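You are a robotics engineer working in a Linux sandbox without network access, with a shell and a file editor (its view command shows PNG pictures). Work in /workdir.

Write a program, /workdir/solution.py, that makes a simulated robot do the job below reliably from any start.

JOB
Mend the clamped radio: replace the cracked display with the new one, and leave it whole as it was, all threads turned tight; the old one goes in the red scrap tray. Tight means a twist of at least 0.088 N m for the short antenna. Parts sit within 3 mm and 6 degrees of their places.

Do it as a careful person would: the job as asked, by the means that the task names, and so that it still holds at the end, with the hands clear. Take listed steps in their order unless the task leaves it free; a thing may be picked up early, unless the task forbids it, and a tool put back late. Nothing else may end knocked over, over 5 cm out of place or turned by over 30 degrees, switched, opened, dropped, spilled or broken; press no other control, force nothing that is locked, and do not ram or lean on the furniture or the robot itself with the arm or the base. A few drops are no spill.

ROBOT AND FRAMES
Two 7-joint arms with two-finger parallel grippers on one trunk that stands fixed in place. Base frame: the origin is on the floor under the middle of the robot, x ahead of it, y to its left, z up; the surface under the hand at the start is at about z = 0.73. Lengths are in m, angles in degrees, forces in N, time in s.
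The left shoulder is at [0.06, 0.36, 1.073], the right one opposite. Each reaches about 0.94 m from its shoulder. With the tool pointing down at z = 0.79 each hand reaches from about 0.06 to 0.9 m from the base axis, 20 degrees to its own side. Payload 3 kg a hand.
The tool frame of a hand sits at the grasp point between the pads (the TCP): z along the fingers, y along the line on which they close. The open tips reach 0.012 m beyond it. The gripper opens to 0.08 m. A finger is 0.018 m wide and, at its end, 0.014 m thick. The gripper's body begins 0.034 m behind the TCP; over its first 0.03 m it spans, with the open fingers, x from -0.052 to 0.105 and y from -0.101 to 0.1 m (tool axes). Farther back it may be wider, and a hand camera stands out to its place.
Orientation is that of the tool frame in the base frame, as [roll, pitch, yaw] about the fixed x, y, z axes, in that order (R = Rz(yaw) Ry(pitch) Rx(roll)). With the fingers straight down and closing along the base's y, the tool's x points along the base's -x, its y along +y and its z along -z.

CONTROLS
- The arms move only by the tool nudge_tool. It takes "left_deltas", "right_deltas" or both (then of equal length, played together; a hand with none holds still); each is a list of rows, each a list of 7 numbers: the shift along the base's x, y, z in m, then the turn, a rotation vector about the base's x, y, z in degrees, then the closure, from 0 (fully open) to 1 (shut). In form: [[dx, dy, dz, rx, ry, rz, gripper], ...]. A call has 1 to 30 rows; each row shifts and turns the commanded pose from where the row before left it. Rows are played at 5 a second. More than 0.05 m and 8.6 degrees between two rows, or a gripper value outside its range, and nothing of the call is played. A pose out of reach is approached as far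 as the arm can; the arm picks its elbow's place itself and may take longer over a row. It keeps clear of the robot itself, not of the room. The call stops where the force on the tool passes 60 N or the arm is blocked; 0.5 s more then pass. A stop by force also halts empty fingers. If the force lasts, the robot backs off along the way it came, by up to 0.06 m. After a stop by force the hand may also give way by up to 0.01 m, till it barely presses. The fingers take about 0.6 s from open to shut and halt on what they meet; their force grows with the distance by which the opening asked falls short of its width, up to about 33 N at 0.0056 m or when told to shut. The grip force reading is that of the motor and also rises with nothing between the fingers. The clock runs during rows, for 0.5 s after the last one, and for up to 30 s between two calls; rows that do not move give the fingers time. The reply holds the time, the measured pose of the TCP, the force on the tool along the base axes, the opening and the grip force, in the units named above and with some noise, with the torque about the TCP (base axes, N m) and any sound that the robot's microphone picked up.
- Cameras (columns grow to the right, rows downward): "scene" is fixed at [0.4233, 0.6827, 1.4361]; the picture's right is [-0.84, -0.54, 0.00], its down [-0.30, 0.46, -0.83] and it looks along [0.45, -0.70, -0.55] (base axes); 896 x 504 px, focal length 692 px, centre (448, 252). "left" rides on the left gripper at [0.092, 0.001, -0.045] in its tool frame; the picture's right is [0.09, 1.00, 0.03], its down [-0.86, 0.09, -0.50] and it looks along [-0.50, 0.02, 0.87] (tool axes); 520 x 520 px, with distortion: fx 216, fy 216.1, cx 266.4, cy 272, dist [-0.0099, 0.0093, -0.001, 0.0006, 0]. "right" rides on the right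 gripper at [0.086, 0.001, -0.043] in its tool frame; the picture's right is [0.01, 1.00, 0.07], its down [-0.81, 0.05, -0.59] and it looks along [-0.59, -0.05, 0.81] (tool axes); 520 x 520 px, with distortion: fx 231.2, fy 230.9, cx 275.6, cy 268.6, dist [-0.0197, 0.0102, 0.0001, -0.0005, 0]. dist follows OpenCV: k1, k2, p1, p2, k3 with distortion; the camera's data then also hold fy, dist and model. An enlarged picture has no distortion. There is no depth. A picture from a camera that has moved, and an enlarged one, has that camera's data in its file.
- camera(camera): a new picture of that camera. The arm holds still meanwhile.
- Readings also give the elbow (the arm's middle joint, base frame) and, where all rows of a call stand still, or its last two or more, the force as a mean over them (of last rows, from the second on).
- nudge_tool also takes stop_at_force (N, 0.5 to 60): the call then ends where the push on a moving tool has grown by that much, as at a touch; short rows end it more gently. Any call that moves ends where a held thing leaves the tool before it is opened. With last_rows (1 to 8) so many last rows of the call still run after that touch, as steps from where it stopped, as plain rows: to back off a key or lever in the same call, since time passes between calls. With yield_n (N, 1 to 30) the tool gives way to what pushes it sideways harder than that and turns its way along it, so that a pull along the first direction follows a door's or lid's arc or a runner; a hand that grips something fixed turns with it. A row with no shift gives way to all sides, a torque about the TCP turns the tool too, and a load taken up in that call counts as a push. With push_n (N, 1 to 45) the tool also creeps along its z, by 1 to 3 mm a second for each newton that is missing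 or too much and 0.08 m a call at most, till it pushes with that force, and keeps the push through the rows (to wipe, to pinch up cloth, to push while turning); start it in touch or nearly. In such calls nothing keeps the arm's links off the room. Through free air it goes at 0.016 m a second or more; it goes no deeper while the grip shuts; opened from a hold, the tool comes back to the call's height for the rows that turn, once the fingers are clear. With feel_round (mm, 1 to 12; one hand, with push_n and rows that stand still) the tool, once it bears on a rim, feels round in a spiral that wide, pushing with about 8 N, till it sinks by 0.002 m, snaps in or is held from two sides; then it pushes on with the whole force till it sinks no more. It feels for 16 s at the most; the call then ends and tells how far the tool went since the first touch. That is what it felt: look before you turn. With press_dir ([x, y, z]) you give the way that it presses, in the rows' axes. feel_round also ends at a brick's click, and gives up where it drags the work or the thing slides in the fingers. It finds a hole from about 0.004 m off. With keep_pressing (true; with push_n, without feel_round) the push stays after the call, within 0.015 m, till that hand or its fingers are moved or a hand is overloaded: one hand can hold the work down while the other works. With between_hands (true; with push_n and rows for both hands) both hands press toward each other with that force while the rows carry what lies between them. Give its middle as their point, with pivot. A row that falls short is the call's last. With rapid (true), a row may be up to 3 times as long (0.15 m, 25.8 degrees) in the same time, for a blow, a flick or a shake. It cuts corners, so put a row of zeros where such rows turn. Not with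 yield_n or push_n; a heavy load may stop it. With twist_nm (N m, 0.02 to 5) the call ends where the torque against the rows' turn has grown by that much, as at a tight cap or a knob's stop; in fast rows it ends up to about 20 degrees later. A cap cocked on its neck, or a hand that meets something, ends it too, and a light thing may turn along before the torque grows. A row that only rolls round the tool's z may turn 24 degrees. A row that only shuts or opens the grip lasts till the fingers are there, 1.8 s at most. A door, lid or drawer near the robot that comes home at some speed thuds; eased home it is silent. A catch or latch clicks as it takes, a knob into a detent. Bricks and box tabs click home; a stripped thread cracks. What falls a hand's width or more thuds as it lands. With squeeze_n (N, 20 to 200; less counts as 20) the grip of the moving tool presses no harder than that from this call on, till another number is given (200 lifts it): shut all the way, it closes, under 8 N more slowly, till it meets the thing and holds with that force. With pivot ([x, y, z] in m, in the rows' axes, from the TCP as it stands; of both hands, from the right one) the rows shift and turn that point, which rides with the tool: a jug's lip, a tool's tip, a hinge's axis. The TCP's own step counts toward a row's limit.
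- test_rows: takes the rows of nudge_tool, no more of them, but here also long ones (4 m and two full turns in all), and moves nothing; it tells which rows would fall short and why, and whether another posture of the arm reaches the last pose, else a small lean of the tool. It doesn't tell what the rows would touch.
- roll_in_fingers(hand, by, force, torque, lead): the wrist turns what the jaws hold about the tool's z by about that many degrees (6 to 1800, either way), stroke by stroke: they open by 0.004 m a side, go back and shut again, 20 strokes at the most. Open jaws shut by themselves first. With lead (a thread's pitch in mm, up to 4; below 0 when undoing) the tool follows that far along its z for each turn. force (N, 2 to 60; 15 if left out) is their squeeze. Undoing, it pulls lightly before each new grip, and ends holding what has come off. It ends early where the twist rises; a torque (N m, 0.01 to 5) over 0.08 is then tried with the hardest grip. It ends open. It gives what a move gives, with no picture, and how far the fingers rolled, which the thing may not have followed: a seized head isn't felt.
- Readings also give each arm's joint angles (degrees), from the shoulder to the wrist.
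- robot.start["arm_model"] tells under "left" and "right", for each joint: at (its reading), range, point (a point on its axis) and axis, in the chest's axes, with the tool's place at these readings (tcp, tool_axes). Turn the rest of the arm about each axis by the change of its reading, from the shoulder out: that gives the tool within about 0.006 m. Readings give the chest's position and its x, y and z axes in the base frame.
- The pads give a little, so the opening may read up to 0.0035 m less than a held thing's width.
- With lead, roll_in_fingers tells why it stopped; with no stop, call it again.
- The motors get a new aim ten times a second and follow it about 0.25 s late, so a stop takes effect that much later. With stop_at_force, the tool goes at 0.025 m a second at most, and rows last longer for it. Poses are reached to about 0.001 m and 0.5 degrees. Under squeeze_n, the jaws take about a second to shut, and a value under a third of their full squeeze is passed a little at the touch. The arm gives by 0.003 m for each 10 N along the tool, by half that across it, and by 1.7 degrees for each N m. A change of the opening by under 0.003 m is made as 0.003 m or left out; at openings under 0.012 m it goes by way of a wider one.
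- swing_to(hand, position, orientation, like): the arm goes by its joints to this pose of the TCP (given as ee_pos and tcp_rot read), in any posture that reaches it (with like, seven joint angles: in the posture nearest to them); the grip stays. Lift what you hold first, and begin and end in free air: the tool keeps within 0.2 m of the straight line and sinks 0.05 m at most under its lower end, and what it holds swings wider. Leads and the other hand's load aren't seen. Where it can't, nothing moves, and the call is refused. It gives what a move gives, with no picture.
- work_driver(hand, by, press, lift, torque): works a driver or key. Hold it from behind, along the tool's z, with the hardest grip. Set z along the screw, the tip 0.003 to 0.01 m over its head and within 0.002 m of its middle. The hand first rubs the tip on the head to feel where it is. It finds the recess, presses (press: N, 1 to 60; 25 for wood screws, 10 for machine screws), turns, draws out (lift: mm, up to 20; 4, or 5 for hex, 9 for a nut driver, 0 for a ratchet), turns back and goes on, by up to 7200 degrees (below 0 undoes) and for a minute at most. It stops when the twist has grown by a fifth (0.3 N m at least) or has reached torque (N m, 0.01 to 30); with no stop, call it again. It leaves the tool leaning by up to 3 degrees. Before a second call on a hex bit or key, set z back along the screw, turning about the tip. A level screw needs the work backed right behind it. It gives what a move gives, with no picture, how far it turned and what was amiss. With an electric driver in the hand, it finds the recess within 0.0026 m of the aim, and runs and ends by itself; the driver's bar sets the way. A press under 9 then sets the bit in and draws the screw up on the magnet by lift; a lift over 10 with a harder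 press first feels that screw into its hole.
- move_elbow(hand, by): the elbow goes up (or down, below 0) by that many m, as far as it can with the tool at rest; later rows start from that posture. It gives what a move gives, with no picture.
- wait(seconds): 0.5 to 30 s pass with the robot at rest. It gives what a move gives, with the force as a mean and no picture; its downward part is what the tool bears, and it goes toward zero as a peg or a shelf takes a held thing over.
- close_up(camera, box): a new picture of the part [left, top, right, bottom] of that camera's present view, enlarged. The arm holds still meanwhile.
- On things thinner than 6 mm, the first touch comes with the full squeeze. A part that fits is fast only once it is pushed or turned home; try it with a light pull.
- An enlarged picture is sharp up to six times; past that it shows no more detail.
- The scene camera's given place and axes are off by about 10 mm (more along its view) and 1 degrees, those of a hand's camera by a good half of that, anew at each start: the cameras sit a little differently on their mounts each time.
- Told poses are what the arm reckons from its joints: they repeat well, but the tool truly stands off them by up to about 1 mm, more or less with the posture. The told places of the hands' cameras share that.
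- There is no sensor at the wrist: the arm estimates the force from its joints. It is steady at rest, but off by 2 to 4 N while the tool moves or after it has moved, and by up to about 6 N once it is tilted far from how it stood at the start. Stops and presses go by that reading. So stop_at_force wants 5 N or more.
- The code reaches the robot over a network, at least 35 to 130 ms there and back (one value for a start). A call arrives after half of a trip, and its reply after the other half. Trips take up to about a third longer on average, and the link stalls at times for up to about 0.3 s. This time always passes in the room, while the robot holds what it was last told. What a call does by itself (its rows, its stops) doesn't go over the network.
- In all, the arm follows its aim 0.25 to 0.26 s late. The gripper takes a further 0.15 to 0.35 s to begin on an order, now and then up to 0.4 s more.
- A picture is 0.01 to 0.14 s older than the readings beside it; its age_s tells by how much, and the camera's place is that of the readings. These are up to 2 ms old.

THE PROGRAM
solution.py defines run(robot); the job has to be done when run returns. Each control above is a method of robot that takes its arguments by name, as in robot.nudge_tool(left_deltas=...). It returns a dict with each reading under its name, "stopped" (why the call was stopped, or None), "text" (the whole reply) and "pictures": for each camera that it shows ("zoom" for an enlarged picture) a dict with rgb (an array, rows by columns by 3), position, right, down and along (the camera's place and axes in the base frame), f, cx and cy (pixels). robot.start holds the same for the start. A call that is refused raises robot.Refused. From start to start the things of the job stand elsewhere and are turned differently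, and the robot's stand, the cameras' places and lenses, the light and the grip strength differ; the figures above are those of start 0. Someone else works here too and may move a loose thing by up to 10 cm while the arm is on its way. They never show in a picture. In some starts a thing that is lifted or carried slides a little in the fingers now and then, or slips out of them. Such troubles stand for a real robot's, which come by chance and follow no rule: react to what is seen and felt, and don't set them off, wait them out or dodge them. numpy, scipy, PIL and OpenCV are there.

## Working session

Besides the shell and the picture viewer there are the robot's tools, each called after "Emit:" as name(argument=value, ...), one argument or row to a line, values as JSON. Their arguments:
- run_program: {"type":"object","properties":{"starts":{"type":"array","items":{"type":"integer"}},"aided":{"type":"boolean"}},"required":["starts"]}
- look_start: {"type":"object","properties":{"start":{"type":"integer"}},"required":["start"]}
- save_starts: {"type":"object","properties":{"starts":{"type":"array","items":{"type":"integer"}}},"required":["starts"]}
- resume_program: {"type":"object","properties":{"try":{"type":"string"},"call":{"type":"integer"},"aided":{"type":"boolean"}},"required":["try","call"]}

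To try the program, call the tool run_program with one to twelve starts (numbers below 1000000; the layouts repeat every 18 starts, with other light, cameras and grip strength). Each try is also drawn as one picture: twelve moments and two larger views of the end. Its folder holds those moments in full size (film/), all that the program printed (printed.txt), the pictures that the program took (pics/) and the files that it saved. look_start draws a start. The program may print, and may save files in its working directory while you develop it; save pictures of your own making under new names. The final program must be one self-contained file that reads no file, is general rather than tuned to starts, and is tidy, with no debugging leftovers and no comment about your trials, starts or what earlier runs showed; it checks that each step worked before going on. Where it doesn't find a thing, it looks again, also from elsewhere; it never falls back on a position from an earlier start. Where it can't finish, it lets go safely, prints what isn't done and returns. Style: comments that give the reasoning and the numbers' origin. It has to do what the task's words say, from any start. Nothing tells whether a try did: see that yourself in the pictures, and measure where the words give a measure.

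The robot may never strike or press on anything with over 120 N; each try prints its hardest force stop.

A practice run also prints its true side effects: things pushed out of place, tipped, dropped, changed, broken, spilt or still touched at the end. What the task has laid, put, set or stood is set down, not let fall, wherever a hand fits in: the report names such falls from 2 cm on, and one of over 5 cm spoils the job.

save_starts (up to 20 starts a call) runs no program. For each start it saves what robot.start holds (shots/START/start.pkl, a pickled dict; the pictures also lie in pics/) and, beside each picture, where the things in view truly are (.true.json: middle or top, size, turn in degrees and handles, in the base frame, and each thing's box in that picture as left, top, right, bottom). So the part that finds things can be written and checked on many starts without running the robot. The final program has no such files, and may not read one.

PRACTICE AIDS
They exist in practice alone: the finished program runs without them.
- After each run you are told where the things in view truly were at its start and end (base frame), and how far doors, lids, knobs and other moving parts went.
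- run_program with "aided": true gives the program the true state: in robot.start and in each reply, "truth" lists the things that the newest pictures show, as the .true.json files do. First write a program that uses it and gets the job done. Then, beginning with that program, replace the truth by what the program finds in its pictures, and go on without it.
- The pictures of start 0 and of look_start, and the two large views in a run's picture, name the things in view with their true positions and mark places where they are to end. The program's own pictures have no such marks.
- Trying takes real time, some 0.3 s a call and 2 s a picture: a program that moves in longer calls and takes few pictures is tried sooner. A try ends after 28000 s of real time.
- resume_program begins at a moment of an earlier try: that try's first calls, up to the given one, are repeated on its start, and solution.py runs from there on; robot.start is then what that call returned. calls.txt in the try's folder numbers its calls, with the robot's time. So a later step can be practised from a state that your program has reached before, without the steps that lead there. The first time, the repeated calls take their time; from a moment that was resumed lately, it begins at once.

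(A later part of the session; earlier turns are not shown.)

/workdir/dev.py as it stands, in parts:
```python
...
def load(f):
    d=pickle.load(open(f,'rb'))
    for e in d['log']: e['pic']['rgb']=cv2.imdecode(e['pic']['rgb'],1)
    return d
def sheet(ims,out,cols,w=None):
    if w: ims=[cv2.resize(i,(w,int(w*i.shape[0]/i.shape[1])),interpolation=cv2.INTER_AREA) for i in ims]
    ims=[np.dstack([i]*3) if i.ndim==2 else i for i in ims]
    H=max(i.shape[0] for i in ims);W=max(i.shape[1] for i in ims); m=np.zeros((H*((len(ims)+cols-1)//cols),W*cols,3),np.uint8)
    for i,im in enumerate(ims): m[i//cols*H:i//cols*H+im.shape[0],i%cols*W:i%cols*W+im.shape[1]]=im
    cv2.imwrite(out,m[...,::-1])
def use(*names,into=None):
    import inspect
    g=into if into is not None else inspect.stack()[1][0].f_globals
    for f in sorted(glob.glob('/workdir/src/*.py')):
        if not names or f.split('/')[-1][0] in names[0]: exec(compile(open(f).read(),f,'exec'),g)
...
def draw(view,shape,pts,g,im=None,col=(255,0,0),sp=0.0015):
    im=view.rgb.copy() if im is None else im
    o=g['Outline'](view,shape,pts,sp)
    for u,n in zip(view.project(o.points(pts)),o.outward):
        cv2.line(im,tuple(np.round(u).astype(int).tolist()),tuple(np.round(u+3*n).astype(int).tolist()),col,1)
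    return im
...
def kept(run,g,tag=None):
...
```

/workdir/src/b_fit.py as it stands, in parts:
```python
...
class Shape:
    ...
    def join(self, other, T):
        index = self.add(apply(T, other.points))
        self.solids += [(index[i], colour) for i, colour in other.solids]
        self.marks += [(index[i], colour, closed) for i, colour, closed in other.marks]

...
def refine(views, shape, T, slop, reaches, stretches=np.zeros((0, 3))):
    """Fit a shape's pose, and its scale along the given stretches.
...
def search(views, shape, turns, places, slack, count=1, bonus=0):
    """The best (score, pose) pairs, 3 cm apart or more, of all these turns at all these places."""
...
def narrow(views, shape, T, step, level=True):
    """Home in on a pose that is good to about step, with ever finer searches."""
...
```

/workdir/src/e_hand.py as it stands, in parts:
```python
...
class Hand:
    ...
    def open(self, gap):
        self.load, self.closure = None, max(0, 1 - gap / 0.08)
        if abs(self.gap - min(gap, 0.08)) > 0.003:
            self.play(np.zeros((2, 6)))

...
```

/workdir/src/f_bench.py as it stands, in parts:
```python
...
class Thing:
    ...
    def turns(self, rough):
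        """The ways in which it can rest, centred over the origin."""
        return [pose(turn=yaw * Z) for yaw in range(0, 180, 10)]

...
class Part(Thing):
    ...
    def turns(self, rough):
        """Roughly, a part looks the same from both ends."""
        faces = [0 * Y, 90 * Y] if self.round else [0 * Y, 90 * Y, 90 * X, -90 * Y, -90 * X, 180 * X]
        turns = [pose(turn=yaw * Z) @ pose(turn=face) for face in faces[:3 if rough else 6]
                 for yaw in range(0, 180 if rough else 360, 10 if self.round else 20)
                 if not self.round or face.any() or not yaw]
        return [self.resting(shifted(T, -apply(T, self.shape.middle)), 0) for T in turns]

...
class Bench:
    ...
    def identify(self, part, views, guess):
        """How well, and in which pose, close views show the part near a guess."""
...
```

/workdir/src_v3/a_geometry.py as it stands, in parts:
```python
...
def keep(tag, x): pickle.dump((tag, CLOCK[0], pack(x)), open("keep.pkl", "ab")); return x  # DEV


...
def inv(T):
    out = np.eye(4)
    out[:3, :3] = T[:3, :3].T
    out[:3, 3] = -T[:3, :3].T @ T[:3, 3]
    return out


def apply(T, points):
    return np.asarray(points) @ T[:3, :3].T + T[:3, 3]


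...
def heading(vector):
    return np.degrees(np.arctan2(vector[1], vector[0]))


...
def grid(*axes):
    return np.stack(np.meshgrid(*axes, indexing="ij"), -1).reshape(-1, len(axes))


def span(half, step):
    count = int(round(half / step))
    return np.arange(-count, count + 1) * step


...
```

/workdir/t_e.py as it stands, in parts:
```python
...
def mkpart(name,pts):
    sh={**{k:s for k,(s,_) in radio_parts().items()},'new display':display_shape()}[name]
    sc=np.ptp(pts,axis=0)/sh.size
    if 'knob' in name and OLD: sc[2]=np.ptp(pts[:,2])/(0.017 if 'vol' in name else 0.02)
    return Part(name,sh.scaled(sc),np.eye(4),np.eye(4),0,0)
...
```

```bash
cd /workdir && cat dev.py t_i.py t_e.py t_c.py drop.py; ls runs | tail -30; head -40 runs/029_start14/log.txt
```

```text
import pickle,cv2,glob,numpy as np
def load(f):
    d=pickle.load(open(f,'rb'))
    for e in d['log']: e['pic']['rgb']=cv2.imdecode(e['pic']['rgb'],1)
    return d
def sheet(ims,out,cols,w=None):
    if w: ims=[cv2.resize(i,(w,int(w*i.shape[0]/i.shape[1])),interpolation=cv2.INTER_AREA) for i in ims]
    ims=[np.dstack([i]*3) if i.ndim==2 else i for i in ims]
    H=max(i.shape[0] for i in ims);W=max(i.shape[1] for i in ims); m=np.zeros((H*((len(ims)+cols-1)//cols),W*cols,3),np.uint8)
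    for i,im in enumerate(ims): m[i//cols*H:i//cols*H+im.shape[0],i%cols*W:i%cols*W+im.shape[1]]=im
    cv2.imwrite(out,m[...,::-1])
def use(*names,into=None):
    import inspect
    g=into if into is not None else inspect.stack()[1][0].f_globals
    for f in sorted(glob.glob('/workdir/src/*.py')):
        if not names or f.split('/')[-1][0] in names[0]: exec(compile(open(f).read(),f,'exec'),g)
def sets(pat='runs/01[01]_*/data.pkl'): return sorted(glob.glob(pat),key=lambda f:int(f.split('start')[1].split('/')[0]))
np.set_printoptions(precision=4,suppress=True,linewidth=200)
def draw(view,shape,pts,g,im=None,col=(255,0,0),sp=0.0015):
    im=view.rgb.copy() if im is None else im
    o=g['Outline'](view,shape,pts,sp)
    for u,n in zip(view.project(o.points(pts)),o.outward):
        cv2.line(im,tuple(np.round(u).astype(int).tolist()),tuple(np.round(u+3*n).astype(int).tolist()),col,1)
    return im
def views_of(f,g,tags,side=None):
    C=pickle.load(open('/workdir/cal.pkl','rb')); d=load(f); out=[]
    for e in d['log']:
        if e['tag'] in tags and side in (None,e['side']):
            v=g['View'](e['pic'],C[f,e['side']]); T=g['pose'](e['p']); T[:3,:3]=e['R']
            for b in g['finger_bodies'](e['gap']): v.hide(g['apply'](T,b))
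            out.append(v)
    return out,d['truth']
def kept(run,g,tag=None):
    def un(x):
        if isinstance(x,dict) and 'VIEW' in x:
            v=g['View'].__new__(g['View']); v.__dict__.update(x['VIEW']); v.rgb=cv2.imdecode(v.rgb,1); v.usable=cv2.imdecode(v.usable,0); return v
        return [un(y) for y in x] if isinstance(x,list) else x
    f=open(f'{run}/keep.pkl','rb')
    while True:
        try: t,c,x=pickle.load(f)
        except EOFError: return
        if tag in (None,t): yield t,c,un(x)
def thaw(run,g,k=-1):
    s=min(kept(run,g,'bench'),key=lambda e:abs(e[1]-k))[2]
    def mk(cls,d): o=g[cls].__new__(g[cls]); o.__dict__.update(d); return o
    B=mk('Repair',dict(radio=s['radio'],level=s['level'],table=mk('Table',s['table'])))
    for k,d in s['hands'].items():
        h=mk('Hand',d); h.load=None; h.reaches=lambda poses: True; setattr(B,k,h)
    B.things=[mk(c,{**d,'shape':mk('Shape',d['shape'])}) for c,d in s['things']]; B.parts={t.name:t for t in B.things}; B.tray=B.parts['scrap tray']
    B.failures=[]; B.hands=(B.right,B.left); B.chassis=B.parts['chassis']; B.engage=lambda h: None; g['keep']=lambda t,x:x; g['log']=print
    return B
def plan_view(B,scale=1500):
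    im=np.zeros((int(.8*scale),int(1.0*scale),3),np.uint8)
    for cloud,ch in ((B.table.clutter,0),(B.known(),1)):
        for p in cloud[np.argsort(cloud[:,2])]:
            c=[0,0,0]; c[ch]=int(min(255,80+(p[2]-B.level)*2500)); cv2.circle(im,(int((0.55-p[1])*scale),int((1.1-p[0])*scale)),3,c,-1)
    return im
from dev import *
use('abcdefgh')
import sys
ims=[]; A=sys.argv[1:]
for run,t0,k in zip(A[::3],A[1::3],A[2::3]):
  for t,c,x in kept('runs/'+run.replace('_','_start'),globals(),'inspect'):
    if abs(c-float(t0))<2:
        name,pts,guesses,close,level=x
        print(name,[ (g[:3,3].round(3),len(v)) for g,v in zip(guesses,close)])
        for v in close[int(k)]: ims.append(cv2.resize(v.rgb,(400,400),interpolation=cv2.INTER_AREA))
        while len(ims)%5: ims.append(ims[0]*0)
sheet(ims[:15],'/tmp/v.png',5)
from dev import *
use('abcdefgh')
OLD=False
def mkpart(name,pts):
    sh={**{k:s for k,(s,_) in radio_parts().items()},'new display':display_shape()}[name]
    sc=np.ptp(pts,axis=0)/sh.size
    if 'knob' in name and OLD: sc[2]=np.ptp(pts[:,2])/(0.017 if 'vol' in name else 0.02)
    return Part(name,sh.scaled(sc),np.eye(4),np.eye(4),0,0)
if __name__=='__main__':
  for run in sorted(glob.glob('runs/02[67]_*')):
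    out=[]
    for t,c,(name,pts,T,v) in kept(run,globals(),'still'):
        if 'tray' in name or c>900: continue
        part=mkpart(name,pts)
        if part.round: continue
        s,T,_=refine([v],part.shape,T,(0.002,0.002,0,0,0,3),(0.003,0.0015,0.001))
        e=[evidence([v],part.shape,A) for A in [T,*part.lookalikes(T)]]
        out.append(f'{name[0]}{c:.0f}:{e[0]-max(e[1:]):.1f}')
    print(run[-2:],*out[:16])
from dev import *
use('abcdefgh')
import sys
ims=[]; A=sys.argv[1:]
for run,t0 in zip(A[::2],A[1::2]):
    K=[(t,c,x) for t,c,x in kept('runs/'+run.replace('_','_start'),globals()) if c<float(t0)+1]
    name,tr=[x for t,c,x in K if t=='truth'][-1]; p=np.array(tr[0])
    sv=[x for t,c,x in K if t=='survey'][-1]
    _,pts,guesses,close,level=[x for t,c,x in K if t=='inspect'][-1]
    d=[np.linalg.norm(apply(g,pts.mean(0))-p) for g in guesses]; k=int(np.argmin(d)); print(run,name,k,round(d[k],3),len(close[k]))
    row=[cv2.resize(v.rgb,(250,250),interpolation=cv2.INTER_AREA) for v in close[k][:4]] if d[k]<0.04 else []
    for v in sv[:8-len(row)]:
        u=v.project(p); row.append(cv2.resize(cv2.getRectSubPix(v.rgb,(100,100),tuple(map(float,u))),(250,250),interpolation=cv2.INTER_CUBIC))
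    ims+=row+[row[0]*0]*(8-len(row))
sheet(ims,'/tmp/v.png',8)


# ---- practice only: let go of parts on purpose, to exercise the recovery
TRUTH = {}
_read, _play, _close, _locate = Hand.read, Hand.play, Hand.close, Bench.locate
def truth(name):
    t = TRUTH.get({"housing": "radio housing", "antenna": "short antenna"}.get(name, name))
    return t and (t["centre"], t.get("tilt"), t.get("yaw"), t.get("foot_top_z"), t["when"])
def read(self, reply):
    for t in reply.get("truth") or []:
        TRUTH[t["name"]] = {**t, "when": reply.get("time_s")}
    return _read(self, reply)
def close(self, part, grip):
    self.budget = None
    _close(self, part, grip)
    if part.name not in DROPPED and RNG.random() < CHANCE:
        self.budget = RNG.uniform(0.13, 0.36) if part.name == "housing" else RNG.uniform(0.05, 0.2) if "display" in part.name else RNG.uniform(0.025, 0.15)
def play(self, rows, **options):
    if self.load and getattr(self, "budget", None) is not None:
        way = np.cumsum(np.linalg.norm(np.array(rows)[:, :3], axis=1))
        if way[-1] > self.budget and (not options or rows[0][2] > 0):
            k = int(np.searchsorted(way, self.budget)); part = self.load; self.budget = None
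            self.load = None
            side = self.side + "_deltas"
            first = self.deltas(rows[:k])[side]
            self.closure = max(0, 1 - (self.gap + 0.012) / 0.08)
            both = first + self.deltas(list(rows[k:k + 2]) + [np.zeros(6)])[side]
            if len(both) > 30:
                self.robot.nudge_tool(**{side: both[:-15][:30]})
                if both[30:-15]: self.robot.nudge_tool(**{side: both[30:-15]})
                both = both[-15:]
            self.read(self.robot.nudge_tool(**{side: both}))
            DROPPED.add(part.name); self.aim = self.T
            log("DROP", part.name, self.T[:3, 3])
            raise Lost(part, self)
        self.budget -= way[-1]
    return _play(self, rows, **options)
def locate(self, thing, near, views=None):
    keep("bench", self.frozen()); keep("near", near)
    try:
        _locate(self, thing, near, views)
    finally:
        log("TRUTH", thing.name, truth(thing.name), "found", None if thing.T is None else thing.middle)
        keep("truth", (thing.name, truth(thing.name)))
Hand.read, Hand.play, Hand.close, Bench.locate = read, play, close, locate
CHANCE, LAST = 1.0, 6
def run(robot):
    global RNG, DROPPED
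    RNG, DROPPED = np.random.default_rng(int(robot.start["pictures"]["left"]["rgb"].sum())), set()
    repair = Repair(robot)
    for what, *step in repair.steps()[:LAST]:
        try:
            log("=====", what)
            if len(step) > 1 and repair.parts[step[1]].T is None: continue
            repair.persist(*step)
            if LAST == 6 and what.startswith("take off"):
                part = repair.parts[step[1]]
                repair.persist(lambda: (repair.fetch(part), repair.park(repair.left)))
                log("PARKED", part.name, truth(part.name), part.middle)
        except (Failed, robot.Refused) as error:
            log("FAILED", what, error); print("FAILED", error)
            repair.missing.clear()
            with contextlib.suppress(Failed, Mishap, robot.Refused):
                repair.withdraw()
024_start8
025_start8
026_start3
026_start5
027_start37
027_start38
027_start42
027_start43
027_start46
027_start47
027_start48
027_start49
027_start50
027_start51
027_start52
027_start53
028_start0
028_start4
029_start1
029_start10
029_start11
029_start12
029_start14
029_start15
029_start16
029_start17
029_start4
029_start5
029_start8
029_start9
   0.0 ===== find the radio, the tray and the new display
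   5.1 untwist [1.6, -35.1, -29.1] [-18.2, -31.1, -10.7] 0.0005
  11.6 mount left [ 0.3  0.7 -6.3] 0.95
  25.2 radio 0.69 [0.6831 0.189  0.7311] [0.9689 0.9689 0.9357]
  44.5 radio 0.67 [0.6831 0.1893 0.7305] 8.9 [0.9935 0.9935 0.934 ]
  44.5 leaflet 0.69 [0.9069 0.2875 0.7305] [1.0019 1.0285 1.0017]
  55.2 level 0.7262 0.9619
  55.2 locate scrap tray 0.74 [ 0.5943 -0.0135  0.7262]
  55.2 TRUTH scrap tray ([0.593, -0.013, 0.737], 0, -64.0, [0.726, 0.748], 55.2) found [ 0.5943 -0.0135  0.7372]
  80.0   candidate new display 0.25 5 [0.5183 0.112  0.7471] [-0.0573  0.9984  0.    ] -177
  80.0   candidate new display 0.21 5 [0.7867 0.0412 0.7316] [-0.7316 -0.6817  0.    ] -137
  80.0   candidate new display 0.09 4 [0.7313 0.4327 0.7647] [ 0. -0. -1.] -138
  80.0   candidate new display 0.27 2 [0.6995 0.2161 0.7471] [ 0.9652 -0.2616  0.    ] -105
  80.0   candidate new display 0.21 5 [0.7513 0.0305 0.7262] [0. 0. 1.] 43
  80.0 locate new display 0.27 [0.6995 0.2161 0.7471]
 117.8   candidate new display 0.3 5 [0.5178 0.1129 0.7471] [-0.0428  0.9991  0.    ] -178
 117.8   candidate new display 0.24 4 [0.7282 0.1824 0.7647] [ 0.  0. -1.] -56
 117.8   candidate new display 0.18 5 [0.7519 0.0298 0.7647] [ 0. -0. -1.] -137
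 117.8   candidate new display 0.11 5 [ 0.6025 -0.0759  0.7262] [0. 0. 1.] -248
 117.8   candidate new display 0.08 3 [0.7245 0.4459 0.7316] [ 0.8991 -0.4377  0.    ] -26
 117.8   candidate new display 0.22 2 [0.7213 0.188  0.7471] [0.6356 0.7721 0.    ] -39
 117.8   candidate new display 0.08 4 [0.7308 0.4336 0.7262] [0. 0. 1.] 50
 117.8   candidate new display 0.06 5 [0.5669 0.0413 0.7647] [-0. -0. -1.] -246
 117.8 locate new display 0.3 [0.5178 0.1129 0.7471]
 156.2   candidate new display 0.28 5 [0.5127 0.1469 0.7471] [ 0.2874 -0.9578  0.    ] -163
 156.2   candidate new display 0.1 5 [0.6362 0.0265 0.7262] [0. 0. 1.] -161
 156.2   candidate new display 0.19 5 [0.7864 0.0416 0.7316] [-0.7388 -0.674   0.    ] -138
 156.2   candidate new display 0.08 3 [0.7317 0.4131 0.7316] [0.3056 0.9521 0.    ] 72
 156.2   candidate new display 0.11 5 [0.7685 0.0457 0.7262] [0. 0. 1.] 52
 156.2   candidate new display 0.06 5 [ 0.6313 -0.0631  0.7262] [0. 0. 1.] -239
 156.2   candidate new display 0.11 3 [0.7156 0.444  0.7471] [ 0.8225 -0.5687  0.    ] 55
 156.2   candidate new display 0.1 5 [ 0.6495 -0.0031  0.7262] [0. 0. 1.] -161
 156.2   candidate new display 0.1 3 [0.7706 0.4465 0.7316] [-0.9936 -0.1132  0.    ] -173
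 156.2   candidate new display 0.11 5 [0.5835 0.0479 0.7647] [-0. -0. -1.] -250
 156.2   candidate new display 0.07 5 [0.5837 0.0489 0.7647] [-0. -0. -1.] -249
 156.2   candidate new display 0.07 5 [ 0.6082 -0.1116  0.7316] [-0.2564  0.9666  0.    ] -255
 156.2 locate new display 0.28 [0.5127 0.1469 0.7471]
 156.2 TRUTH new display ([0.518, 0.131, 0.745], 0, 100.0, [0.726, 0.764], None) found None
 156.2 FAILED find the radio, the tray and the new display the new display was not found
 172.9 untwist [-0.7, -34.2, -27.1] [-19.2, -30.9, -9.7] 0.0004
```

```bash
cd /workdir && cat > t_j.py <<'EOF'
from t_e import *
import sys
run,t0,k=sys.argv[1:4]; k=int(k)
for t,c,x in kept('runs/'+run.replace('_','_start'),globals(),'inspect'):
    if abs(c-float(t0))<2: break
name,pts,guesses,close,level=x
part=mkpart(name,pts); views=close[k]; guess=guesses[k]
near = (*apply(guess, part.shape.middle)[:2], level) + grid(*[span(0.018, 0.003)] * 2, [0])
res=sorted([search(views,part.shape,[T],near,0.002)[0] for T in part.turns(rough=False)],key=lambda r:-r[0])
ims=[]
for s,T in res[:12]:
    T2=narrow(views,part.shape,T,0.004); s2=search(views,part.shape,[T2],np.zeros((1,3)),0.001)[0][0]
    print(round(s,2),round(s2,2),apply(T,part.shape.middle),T[:3,2].round(1),round(heading(T[:3,0])), round(refine(views,part.shape,T2,(0.002, 0.002, 0, 0, 0, 5),(0.002,0.0015))[0],2))
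for v in views: ims.append(cv2.resize(draw(v,part.shape,apply(res[0][1],part.shape.points),globals()),(380,380),interpolation=cv2.INTER_AREA))
sheet(ims,'/tmp/v.png',5)
EOF
python t_j.py 029_14 80 0
```

```text
0.36 0.27 [0.517  0.133  0.7471] [0. 1. 0.] 180 0.31
0.35 0.56 [0.52   0.13   0.7454] [0. 0. 1.] 180 0.72
0.32 0.57 [0.52   0.13   0.7454] [0. 0. 1.] -160 0.71
0.32 0.32 [0.517  0.133  0.7471] [ 0. -1.  0.] 0 0.37
0.31 0.32 [0.517  0.127  0.7471] [ 0.3 -0.9  0. ] -160 0.35
0.31 0.43 [0.52   0.13   0.7454] [0. 0. 1.] 0 0.53
0.31 0.4 [0.523  0.13   0.7454] [ 0. -0. -1.] 0 0.52
0.31 0.32 [0.517  0.133  0.7471] [0. 1. 0.] 0 0.36
0.3 0.32 [0.517  0.127  0.7471] [ 0.3 -0.9  0. ] 20 0.33
0.3 0.43 [0.523  0.13   0.7454] [ 0.  0. -1.] 180 0.58
0.29 0.32 [0.517  0.127  0.7471] [-0.3  0.9  0. ] 20 0.35
0.29 0.32 [0.523  0.127  0.7471] [-0. -1.  0.] 180 0.37
```

View /tmp/v.png

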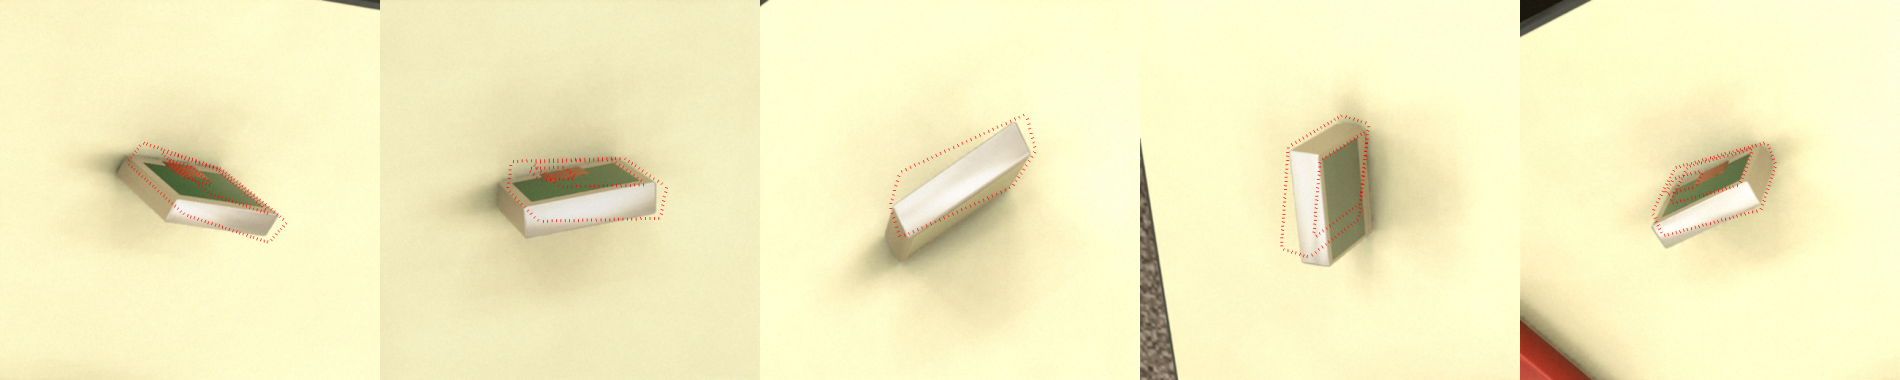

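```bash
cd /workdir && cat > mkcases.py <<'EOF'
# one file per search: name, truth, bench snapshot, near, surveys and inspections
import pickle,glob,os,sys,numpy as np
os.makedirs('cases',exist_ok=True)
for run in sorted(glob.glob(sys.argv[1])):
    f=open(run+'/keep.pkl','rb'); cur=None; bench=None; lastsv=None
    while True:
        try: t,c,x=pickle.load(f)
        except EOFError: break
        if t=='bench': bench=x
        if t=='near': cur=dict(near=x,bench=bench,t=c,rounds=[],first=lastsv)
        if t=='survey': lastsv=x
        if t=='inspect' and cur: cur['rounds'].append((c,lastsv,x))
        if t=='truth' and cur:
            cur['name'],cur['truth']=x
            if cur['rounds']:
                fn=f"cases/{run[5:].replace('start','')}_{cur['t']:04.0f}.pkl"; pickle.dump(cur,open(fn,'wb'))
                tr=x[1]; R=bench['radio']
                print(fn[6:-4],x[0][:9],len(cur['rounds']),tr and ((np.linalg.inv(R)@[*tr[0],1])[:3].round(3),tr[1],'fresh' if tr[4] and tr[4]>cur['t'] else 'STALE'))
            cur=None
EOF
python mkcases.py 'runs/029_*' | grep -v "new displ"; du -sh cases
```

```text
029_1_0208 antenna 1 (array([-0.028,  0.072,  0.043]), 0, 'STALE')
029_1_0314 volume kn 1 (array([-0.06 ,  0.031,  0.008]), 0, 'STALE')
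029_1_0419 channel k 1 (array([-0.057,  0.062,  0.007]), 88, 'STALE')
029_1_0480 channel k 1 (array([-0.057,  0.062,  0.007]), 88, 'STALE')
029_1_0525 channel k 1 (array([-0.057,  0.062,  0.007]), 88, 'STALE')
029_1_0573 channel k 2 (array([-0.057,  0.062,  0.007]), 88, 'STALE')
029_1_0672 housing 1 (array([-0.13 ,  0.211,  0.03 ]), 90, 'STALE')
029_1_0801 cracked d 1 (array([-0.064, -0.009,  0.02 ]), 0, 'STALE')
029_10_0210 antenna 1 (array([-0.091,  0.083,  0.008]), 92, 'STALE')
029_10_0326 volume kn 1 (array([-0.075,  0.034,  0.008]), 0, 'STALE')
029_10_0466 channel k 3 (array([-0.013, -0.   ,  0.155]), 0, 'STALE')
029_10_0576 channel k 1 (array([-0.013, -0.   ,  0.155]), 0, 'STALE')
029_10_0623 channel k 3 (array([-0.013, -0.   ,  0.155]), 0, 'STALE')
029_10_0761 housing 3 (array([-0.071,  0.19 ,  0.028]), 81, 'STALE')
029_10_0942 cracked d 3 (array([-0.353, -0.213, -0.679]), 90, 'STALE')
029_11_0194 antenna 1 (array([0.07 , 0.222, 0.008]), 91, 'STALE')
029_11_0357 volume kn 3 (array([-0.571,  0.506, -0.683]), 87, 'STALE')
029_11_0478 channel k 1 (array([0.093, 0.087, 0.007]), 88, 'STALE')
029_11_0603 housing 3 (array([-0.099,  0.178,  0.02 ]), 90, 'STALE')
029_11_0858 cracked d 1 (array([ 0.126, -0.09 ,  0.01 ]), 90, 'STALE')
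029_12_0201 antenna 1 (array([-0.032,  0.068,  0.041]), 0, 'STALE')
029_12_0378 channel k 1 (array([-0.242,  0.221,  0.009]), 180, 'STALE')
029_12_0569 housing 1 (array([0.063, 0.127, 0.02 ]), 90, 'STALE')
029_12_0700 cracked d 1 (array([-0.106,  0.054,  0.005]), 90, 'STALE')
029_14_0291 antenna 1 (array([-0.003,  0.181,  0.007]), 92, 'STALE')
029_14_0418 volume kn 3 (array([-0.53 , -0.094, -0.721]), 87, 'STALE')
029_14_0538 channel k 3 (array([-0.668,  0.121, -0.723]), 90, 'STALE')
029_14_0660 housing 1 (array([-0.07 ,  0.177,  0.019]), 90, 'STALE')
029_14_0848 cracked d 1 (array([-0.114, -0.079,  0.019]), 0, 'STALE')
029_15_0201 antenna 1 (array([-0.083,  0.097,  0.007]), 91, 'STALE')
029_15_0325 volume kn 1 (array([-0.074,  0.107,  0.009]), 87, 'STALE')
029_15_0474 channel k 3 (array([-0.797,  0.307, -0.728]), 90, 'STALE')
029_15_0614 housing 1 (array([-0.188,  0.08 ,  0.019]), 90, 'STALE')
029_15_0752 cracked d 3 (array([-0.022, -0.074,  0.012]), 98, 'STALE')
029_16_0214 antenna 1 (array([-0.054,  0.135,  0.006]), 91, 'STALE')
029_16_0332 volume kn 1 (array([-0.089,  0.043,  0.008]), 0, 'STALE')
029_16_0413 channel k 1 (array([-0.054,  0.071,  0.009]), 0, 'STALE')
029_16_0495 channel k 3 (array([ 0.309, -0.201,  0.006]), 90, 'STALE')
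029_16_0633 housing 1 (array([0.   , 0.303, 0.029]), 90, 'STALE')
029_16_0875 cracked d 3 (array([-0.626, -0.428, -0.678]), 90, 'STALE')
029_17_0198 antenna 1 (array([-0.027,  0.073,  0.043]), 0, 'STALE')
029_17_0368 channel k 1 (array([-0.025,  0.109,  0.009]), 0, 'STALE')
029_17_0462 housing 1 (array([-0.103,  0.227,  0.03 ]), 90, 'STALE')
029_4_0198 antenna 1 (array([-0.063,  0.136,  0.007]), 91, 'STALE')
029_4_0305 volume kn 1 (array([-0.075,  0.036,  0.009]), 0, 'STALE')
029_4_0414 channel k 1 (array([-0.05 ,  0.062,  0.01 ]), 0, 'STALE')
029_4_0539 housing 1 (array([-0.031,  0.416,  0.019]), 90, 'STALE')
029_4_0586 housing 1 (array([-0.031,  0.416,  0.019]), 90, 'STALE')
029_4_0647 housing 3 (array([-0.032,  0.416,  0.019]), 90, 'STALE')
029_4_0804 housing 3 (array([-0.031,  0.415,  0.019]), 90, 'STALE')
029_4_0946 housing 3 (array([-0.031,  0.415,  0.019]), 90, 'STALE')
029_4_1195 cracked d 3 (array([-0.253,  0.32 , -0.715]), 90, 'STALE')
029_5_0215 antenna 1 (array([-0.039,  0.101,  0.007]), 92, 'STALE')
029_5_0340 volume kn 1 (array([-0.226, -0.046,  0.008]), 180, 'STALE')
029_5_0487 channel k 3 (array([-0.639, -0.044, -0.712]), 87, 'STALE')
029_5_0623 housing 1 (array([0.033, 0.321, 0.02 ]), 90, 'STALE')
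029_5_0802 cracked d 1 (array([ 0.137, -0.082,  0.009]), 90, 'STALE')
029_5_0928 cracked d 1 (array([-0.074, -0.238,  0.005]), 90, 'STALE')
029_8_0210 antenna 1 (array([0.023, 0.313, 0.007]), 92, 'STALE')
029_8_0340 volume kn 1 (array([-0.09 ,  0.011,  0.008]), 180, 'STALE')
029_8_0489 channel k 1 (array([-0.139,  0.19 ,  0.007]), 90, 'STALE')
029_8_0551 channel k 1 (array([-0.145,  0.186,  0.007]), 90, 'STALE')
029_8_0612 channel k 1 (array([-0.148,  0.185,  0.007]), 90, 'STALE')
029_8_0678 channel k 1 (array([-0.151,  0.182,  0.007]), 90, 'STALE')
029_8_0778 housing 1 (array([-0.046,  0.092,  0.029]), 90, 'STALE')
029_8_0915 cracked d 1 (array([-0.056, -0.083,  0.005]), 90, 'STALE')
029_9_0313 volume kn 1 (array([-0.111,  0.077,  0.008]), 87, 'STALE')
029_9_0468 channel k 1 (array([-0.073,  0.07 ,  0.006]), 87, 'STALE')
029_9_0636 housing 1 (array([-0.011,  0.112,  0.055]), 0, 'STALE')
029_9_0728 cracked d 3 (array([ 0.061, -0.027,  0.018]), 60, 'STALE')
551M	cases
```

```bash
cd /workdir && cat >> dev.py <<'EOF'
def unpack(x,g):
    if isinstance(x,dict) and 'VIEW' in x:
        v=g['View'].__new__(g['View']); v.__dict__.update(x['VIEW']); v.rgb=cv2.imdecode(v.rgb,1); v.usable=cv2.imdecode(v.usable,0); return v
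    return [unpack(y,g) for y in x] if isinstance(x,(list,tuple)) else x
def bench_of(s,g):
    def mk(cls,d): o=g[cls].__new__(g[cls]); o.__dict__.update(d); return o
    B=mk('Repair',dict(radio=s['radio'],level=s['level'],table=mk('Table',s['table'])))
    for k,d in s['hands'].items():
        h=mk('Hand',d); h.load=None; h.reaches=lambda poses: True; setattr(B,k,h)
    B.things=[mk(c,{**d,'shape':mk('Shape',d['shape'])}) for c,d in s['things']]; B.parts={t.name:t for t in B.things}; B.tray=B.parts['scrap tray']
    B.failures=[]; B.hands=(B.right,B.left); B.chassis=B.parts['chassis']; B.engage=lambda h: None; g['keep']=lambda t,x:x; g['log']=lambda *a:None
    return B
def case(name,g):
    c=pickle.load(open(name if name.endswith('pkl') else f'/workdir/cases/{name}.pkl','rb')); c['rounds']=unpack(c['rounds'],g); c['B']=bench_of(c['bench'],g); c['part']=c['B'].parts[c['name']]; c['part'].T=None
    return c
EOF
cat > t_id.py <<'EOF'
# identify on all recorded searches: support at the true place, and the best one elsewhere
from dev import *
use('abcdefgh')
import sys,time,multiprocessing as mp
def one(f):
    cv2.setNumThreads(1)
    c=case(f,globals()); B,part=c['B'],c['part']; p=np.array(c['truth'][0]); out=[]; t0=time.time()
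    for t,sv,(_,_,guesses,close,level) in c['rounds'][:ROUNDS]:
        res=[B.identify(part,v,T) for T,v in zip(guesses,close)]
        d=[np.linalg.norm(apply(T,part.shape.middle)-p) for s,T in res]
        true=[(s,e,np.degrees(np.arccos(np.clip(T[2,2],-1,1))),len(v)) for (s,T),e,v in zip(res,d,close) if e<0.04]
        false=max([s for (s,T),e in zip(res,d) if e>0.04],default=0)
        out.append(('%.2f %.0fmm %.0f/%d v%d'%(max(true)[0],max(true)[1]*1000,max(true)[2],c['truth'][1],max(true)[3]) if true else 'none')+' f%.2f'%false)
    return f"{f[10:-4]:8s} {c['name'][:4]} {' | '.join(out)} {time.time()-t0:.0f}s"
ROUNDS=1
fs=sorted(f for a in sys.argv[1:] for f in glob.glob(f'cases/{a}.pkl'))
with mp.Pool(2) as P: R=P.map(one,fs,1)
R.sort(key=lambda r:r.split()[1])
for a,b in zip(R[::2],R[1::2]+['']): print(a.ljust(52),b)
EOF
export OMP_NUM_THREADS=1 OPENBLAS_NUM_THREADS=1; time python t_id.py '029_*'
```

```text
10_0210  ante 0.84 0mm 90/92 v5 f0.32 1s             11_0194  ante 0.88 1mm 90/91 v5 f0.21 1s
12_0201  ante 0.68 1mm 0/0 v5 f0.43 1s               14_0291  ante 0.73 2mm 90/92 v5 f0.23 1s
15_0201  ante 0.80 1mm 90/91 v5 f0.24 1s             16_0214  ante 0.80 2mm 90/91 v5 f0.14 1s
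17_0198  ante 0.71 1mm 0/0 v5 f0.43 1s               1_0208   ante 0.75 1mm 0/0 v5 f0.42 1s
4_0198   ante 0.83 1mm 90/91 v5 f0.42 1s             5_0215   ante 0.70 6mm 90/92 v5 f0.42 1s
8_0210   ante 0.81 1mm 90/92 v5 f0.29 1s             10_0466  chan none f0.31 1s
10_0576  chan none f0.30 1s                          10_0623  chan none f0.32 2s
11_0478  chan 0.73 1mm 90/88 v4 f0.20 1s             12_0378  chan 0.60 1mm 180/180 v5 f0.34 1s
14_0538  chan none f0.34 1s                          15_0474  chan none f0.27 1s
16_0413  chan 0.84 2mm 0/0 v5 f0.40 2s               16_0495  chan none f0.38 1s
17_0368  chan 0.80 1mm 0/0 v5 f0.30 1s               1_0419   chan 0.42 3mm 90/88 v5 f0.52 1s
1_0480   chan none f0.60 1s                          1_0525   chan none f0.55 1s
1_0573   chan none f0.30 1s                          4_0414   chan 0.77 1mm 0/0 v5 f0.27 1s
5_0487   chan none f0.28 1s                          8_0489   chan 0.45 2mm 90/90 v4 f0.26 1s
8_0551   chan 0.65 1mm 90/90 v5 f0.27 1s             8_0612   chan 0.65 2mm 90/90 v5 f0.29 1s
8_0678   chan 0.60 2mm 90/90 v4 f0.26 1s             9_0468   chan 0.70 1mm 90/87 v5 f0.42 1s
10_0942  crac none f0.20 5s                          11_0858  crac 0.69 1mm 90/90 v4 f0.29 4s
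12_0700  crac 0.73 0mm 90/90 v5 f0.17 6s             14_0848  crac 0.69 2mm 0/0 v5 f0.63 4s
15_0752  crac 0.31 8mm 90/98 v5 f0.14 5s             16_0875  crac none f0.30 4s
1_0801   crac 0.74 1mm 0/0 v5 f0.23 4s               4_1195   crac none f0.41 3s
5_0802   crac 0.50 3mm 90/90 v4 f0.30 3s             5_0928   crac 0.72 1mm 90/90 v5 f0.73 5s
8_0915   crac 0.78 2mm 90/90 v4 f0.13 5s             9_0728   crac 0.00 37mm 90/60 v1 f0.14 3s
10_0761  hous 0.33 9mm 90/81 v5 f0.20 6s             11_0603  hous 0.42 1mm 90/90 v5 f0.29 6s
12_0569  hous 0.68 2mm 90/90 v5 f0.00 5s             14_0660  hous 0.64 2mm 90/90 v5 f0.32 6s
15_0614  hous 0.66 0mm 90/90 v5 f0.30 6s             16_0633  hous 0.48 15mm 90/90 v5 f0.29 6s
17_0462  hous 0.58 2mm 90/90 v4 f0.14 5s             1_0672   hous 0.64 1mm 90/90 v4 f0.17 7s
4_0539   hous 0.00 36mm 90/90 v1 f0.47 2s            4_0586   hous 0.72 1mm 90/90 v3 f0.24 5s
4_0647   hous 0.00 1mm 90/90 v1 f0.13 2s             4_0804   hous 0.00 2mm 90/90 v1 f0.11 1s
4_0946   hous 0.00 2mm 90/90 v1 f0.14 2s             5_0623   hous 0.76 1mm 90/90 v4 f0.00 6s
8_0778   hous 0.69 1mm 90/90 v5 f0.27 7s             9_0636   hous 0.74 1mm 0/0 v5 f0.23 6s
10_0057  new  0.63 1mm 0/0 v5 f0.27 6s               11_0054  new  0.66 1mm 0/0 v4 f0.36 5s
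12_0056  new  0.74 0mm 0/0 v5 f0.25 5s               14_0055  new  0.25 2mm 90/0 v5 f0.26 5s
15_0056  new  0.73 1mm 0/0 v5 f0.13 6s               16_0059  new  0.50 2mm 0/0 v4 f0.24 5s
17_0057  new  0.62 1mm 0/0 v4 f0.18 6s               1_0055   new  0.67 1mm 0/0 v4 f0.20 5s
4_0054   new  0.75 1mm 0/0 v4 f0.20 5s               5_0057   new  0.67 2mm 0/0 v4 f0.28 5s
8_0059   new  0.49 2mm 0/0 v5 f0.39 5s               9_0058   new  0.74 1mm 0/0 v5 f0.32 5s
10_0326  volu 0.70 0mm 0/0 v5 f0.28 1s               11_0357  volu none f0.40 1s
14_0418  volu none f0.24 1s                          15_0325  volu 0.76 0mm 90/87 v5 f0.26 1s
16_0332  volu 0.74 2mm 0/0 v5 f0.23 1s               1_0314   volu 0.67 0mm 0/0 v5 f0.31 1s
4_0305   volu 0.76 1mm 0/0 v5 f0.36 1s               5_0340   volu 0.71 1mm 180/180 v5 f0.25 1s
8_0340   volu 0.77 1mm 180/180 v5 f0.26 1s           9_0313   volu 0.82 1mm 90/87 v5 f0.37 1s
real	2m8.036s
user	4m10.397s
sys	0m1.834s
```

```bash
cd /workdir && cat > t_k.py <<'EOF'
# show the fit at the true place
from dev import *
use('abcdefgh')
import sys
ims=[]
for a in sys.argv[1:]:
    a,_,r=a.partition(':')
    c=case(a if a.count('_')>1 else '029_'+a,globals()); B,part=c['B'],c['part']; p=np.array(c['truth'][0])
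    t,sv,(_,_,guesses,close,level)=c['rounds'][int(r or 0)]
    k=int(np.argmin([np.linalg.norm(apply(g,part.shape.middle)-p) for g in guesses]))
    s,T=B.identify(part,close[k],guesses[k]); print(a,round(s,2),(apply(T,part.shape.middle)-p).round(3),[round(refine([v],part.shape,T,(0.001,0.001,0,0,0,1),(0.002,0.001))[0],2) for v in close[k]])
    row=[]
    for v in close[k]:
        im=draw(v,part.shape,apply(T,part.shape.points),globals()); im[v.usable==0]=im[v.usable==0]//2+60
        row.append(cv2.resize(im,(300,300),interpolation=cv2.INTER_AREA))
    ims+=row+[np.zeros((300,300,3),np.uint8)]*(5-len(row))
sheet(ims,'/tmp/v.png',5)
EOF
python t_k.py 1_0419 8_0489 11_0603 16_0633 8_0059 | sed 's/np.float64//g'
```

```text
1_0419 0.42 [ 0.003  0.001 -0.   ] [(0.42), (0.47), (0.59), (0.37), (0.27)]
8_0489 0.45 [ 0.002 -0.001 -0.   ] [(0.36), (0.47), (0.43), (0.53)]
11_0603 0.42 [ 0.001 -0.    -0.   ] [(0.43), (0.38), (0.51), (0.53), (0.28)]
16_0633 0.28 [ 0.012  0.002 -0.01 ] [(0.37), (0.33), (0.26), (0.09), (0.37)]
8_0059 0.49 [0.001 0.002 0.001] [(0.45), (0.78), (0.47), (0.18), (0.59)]
```

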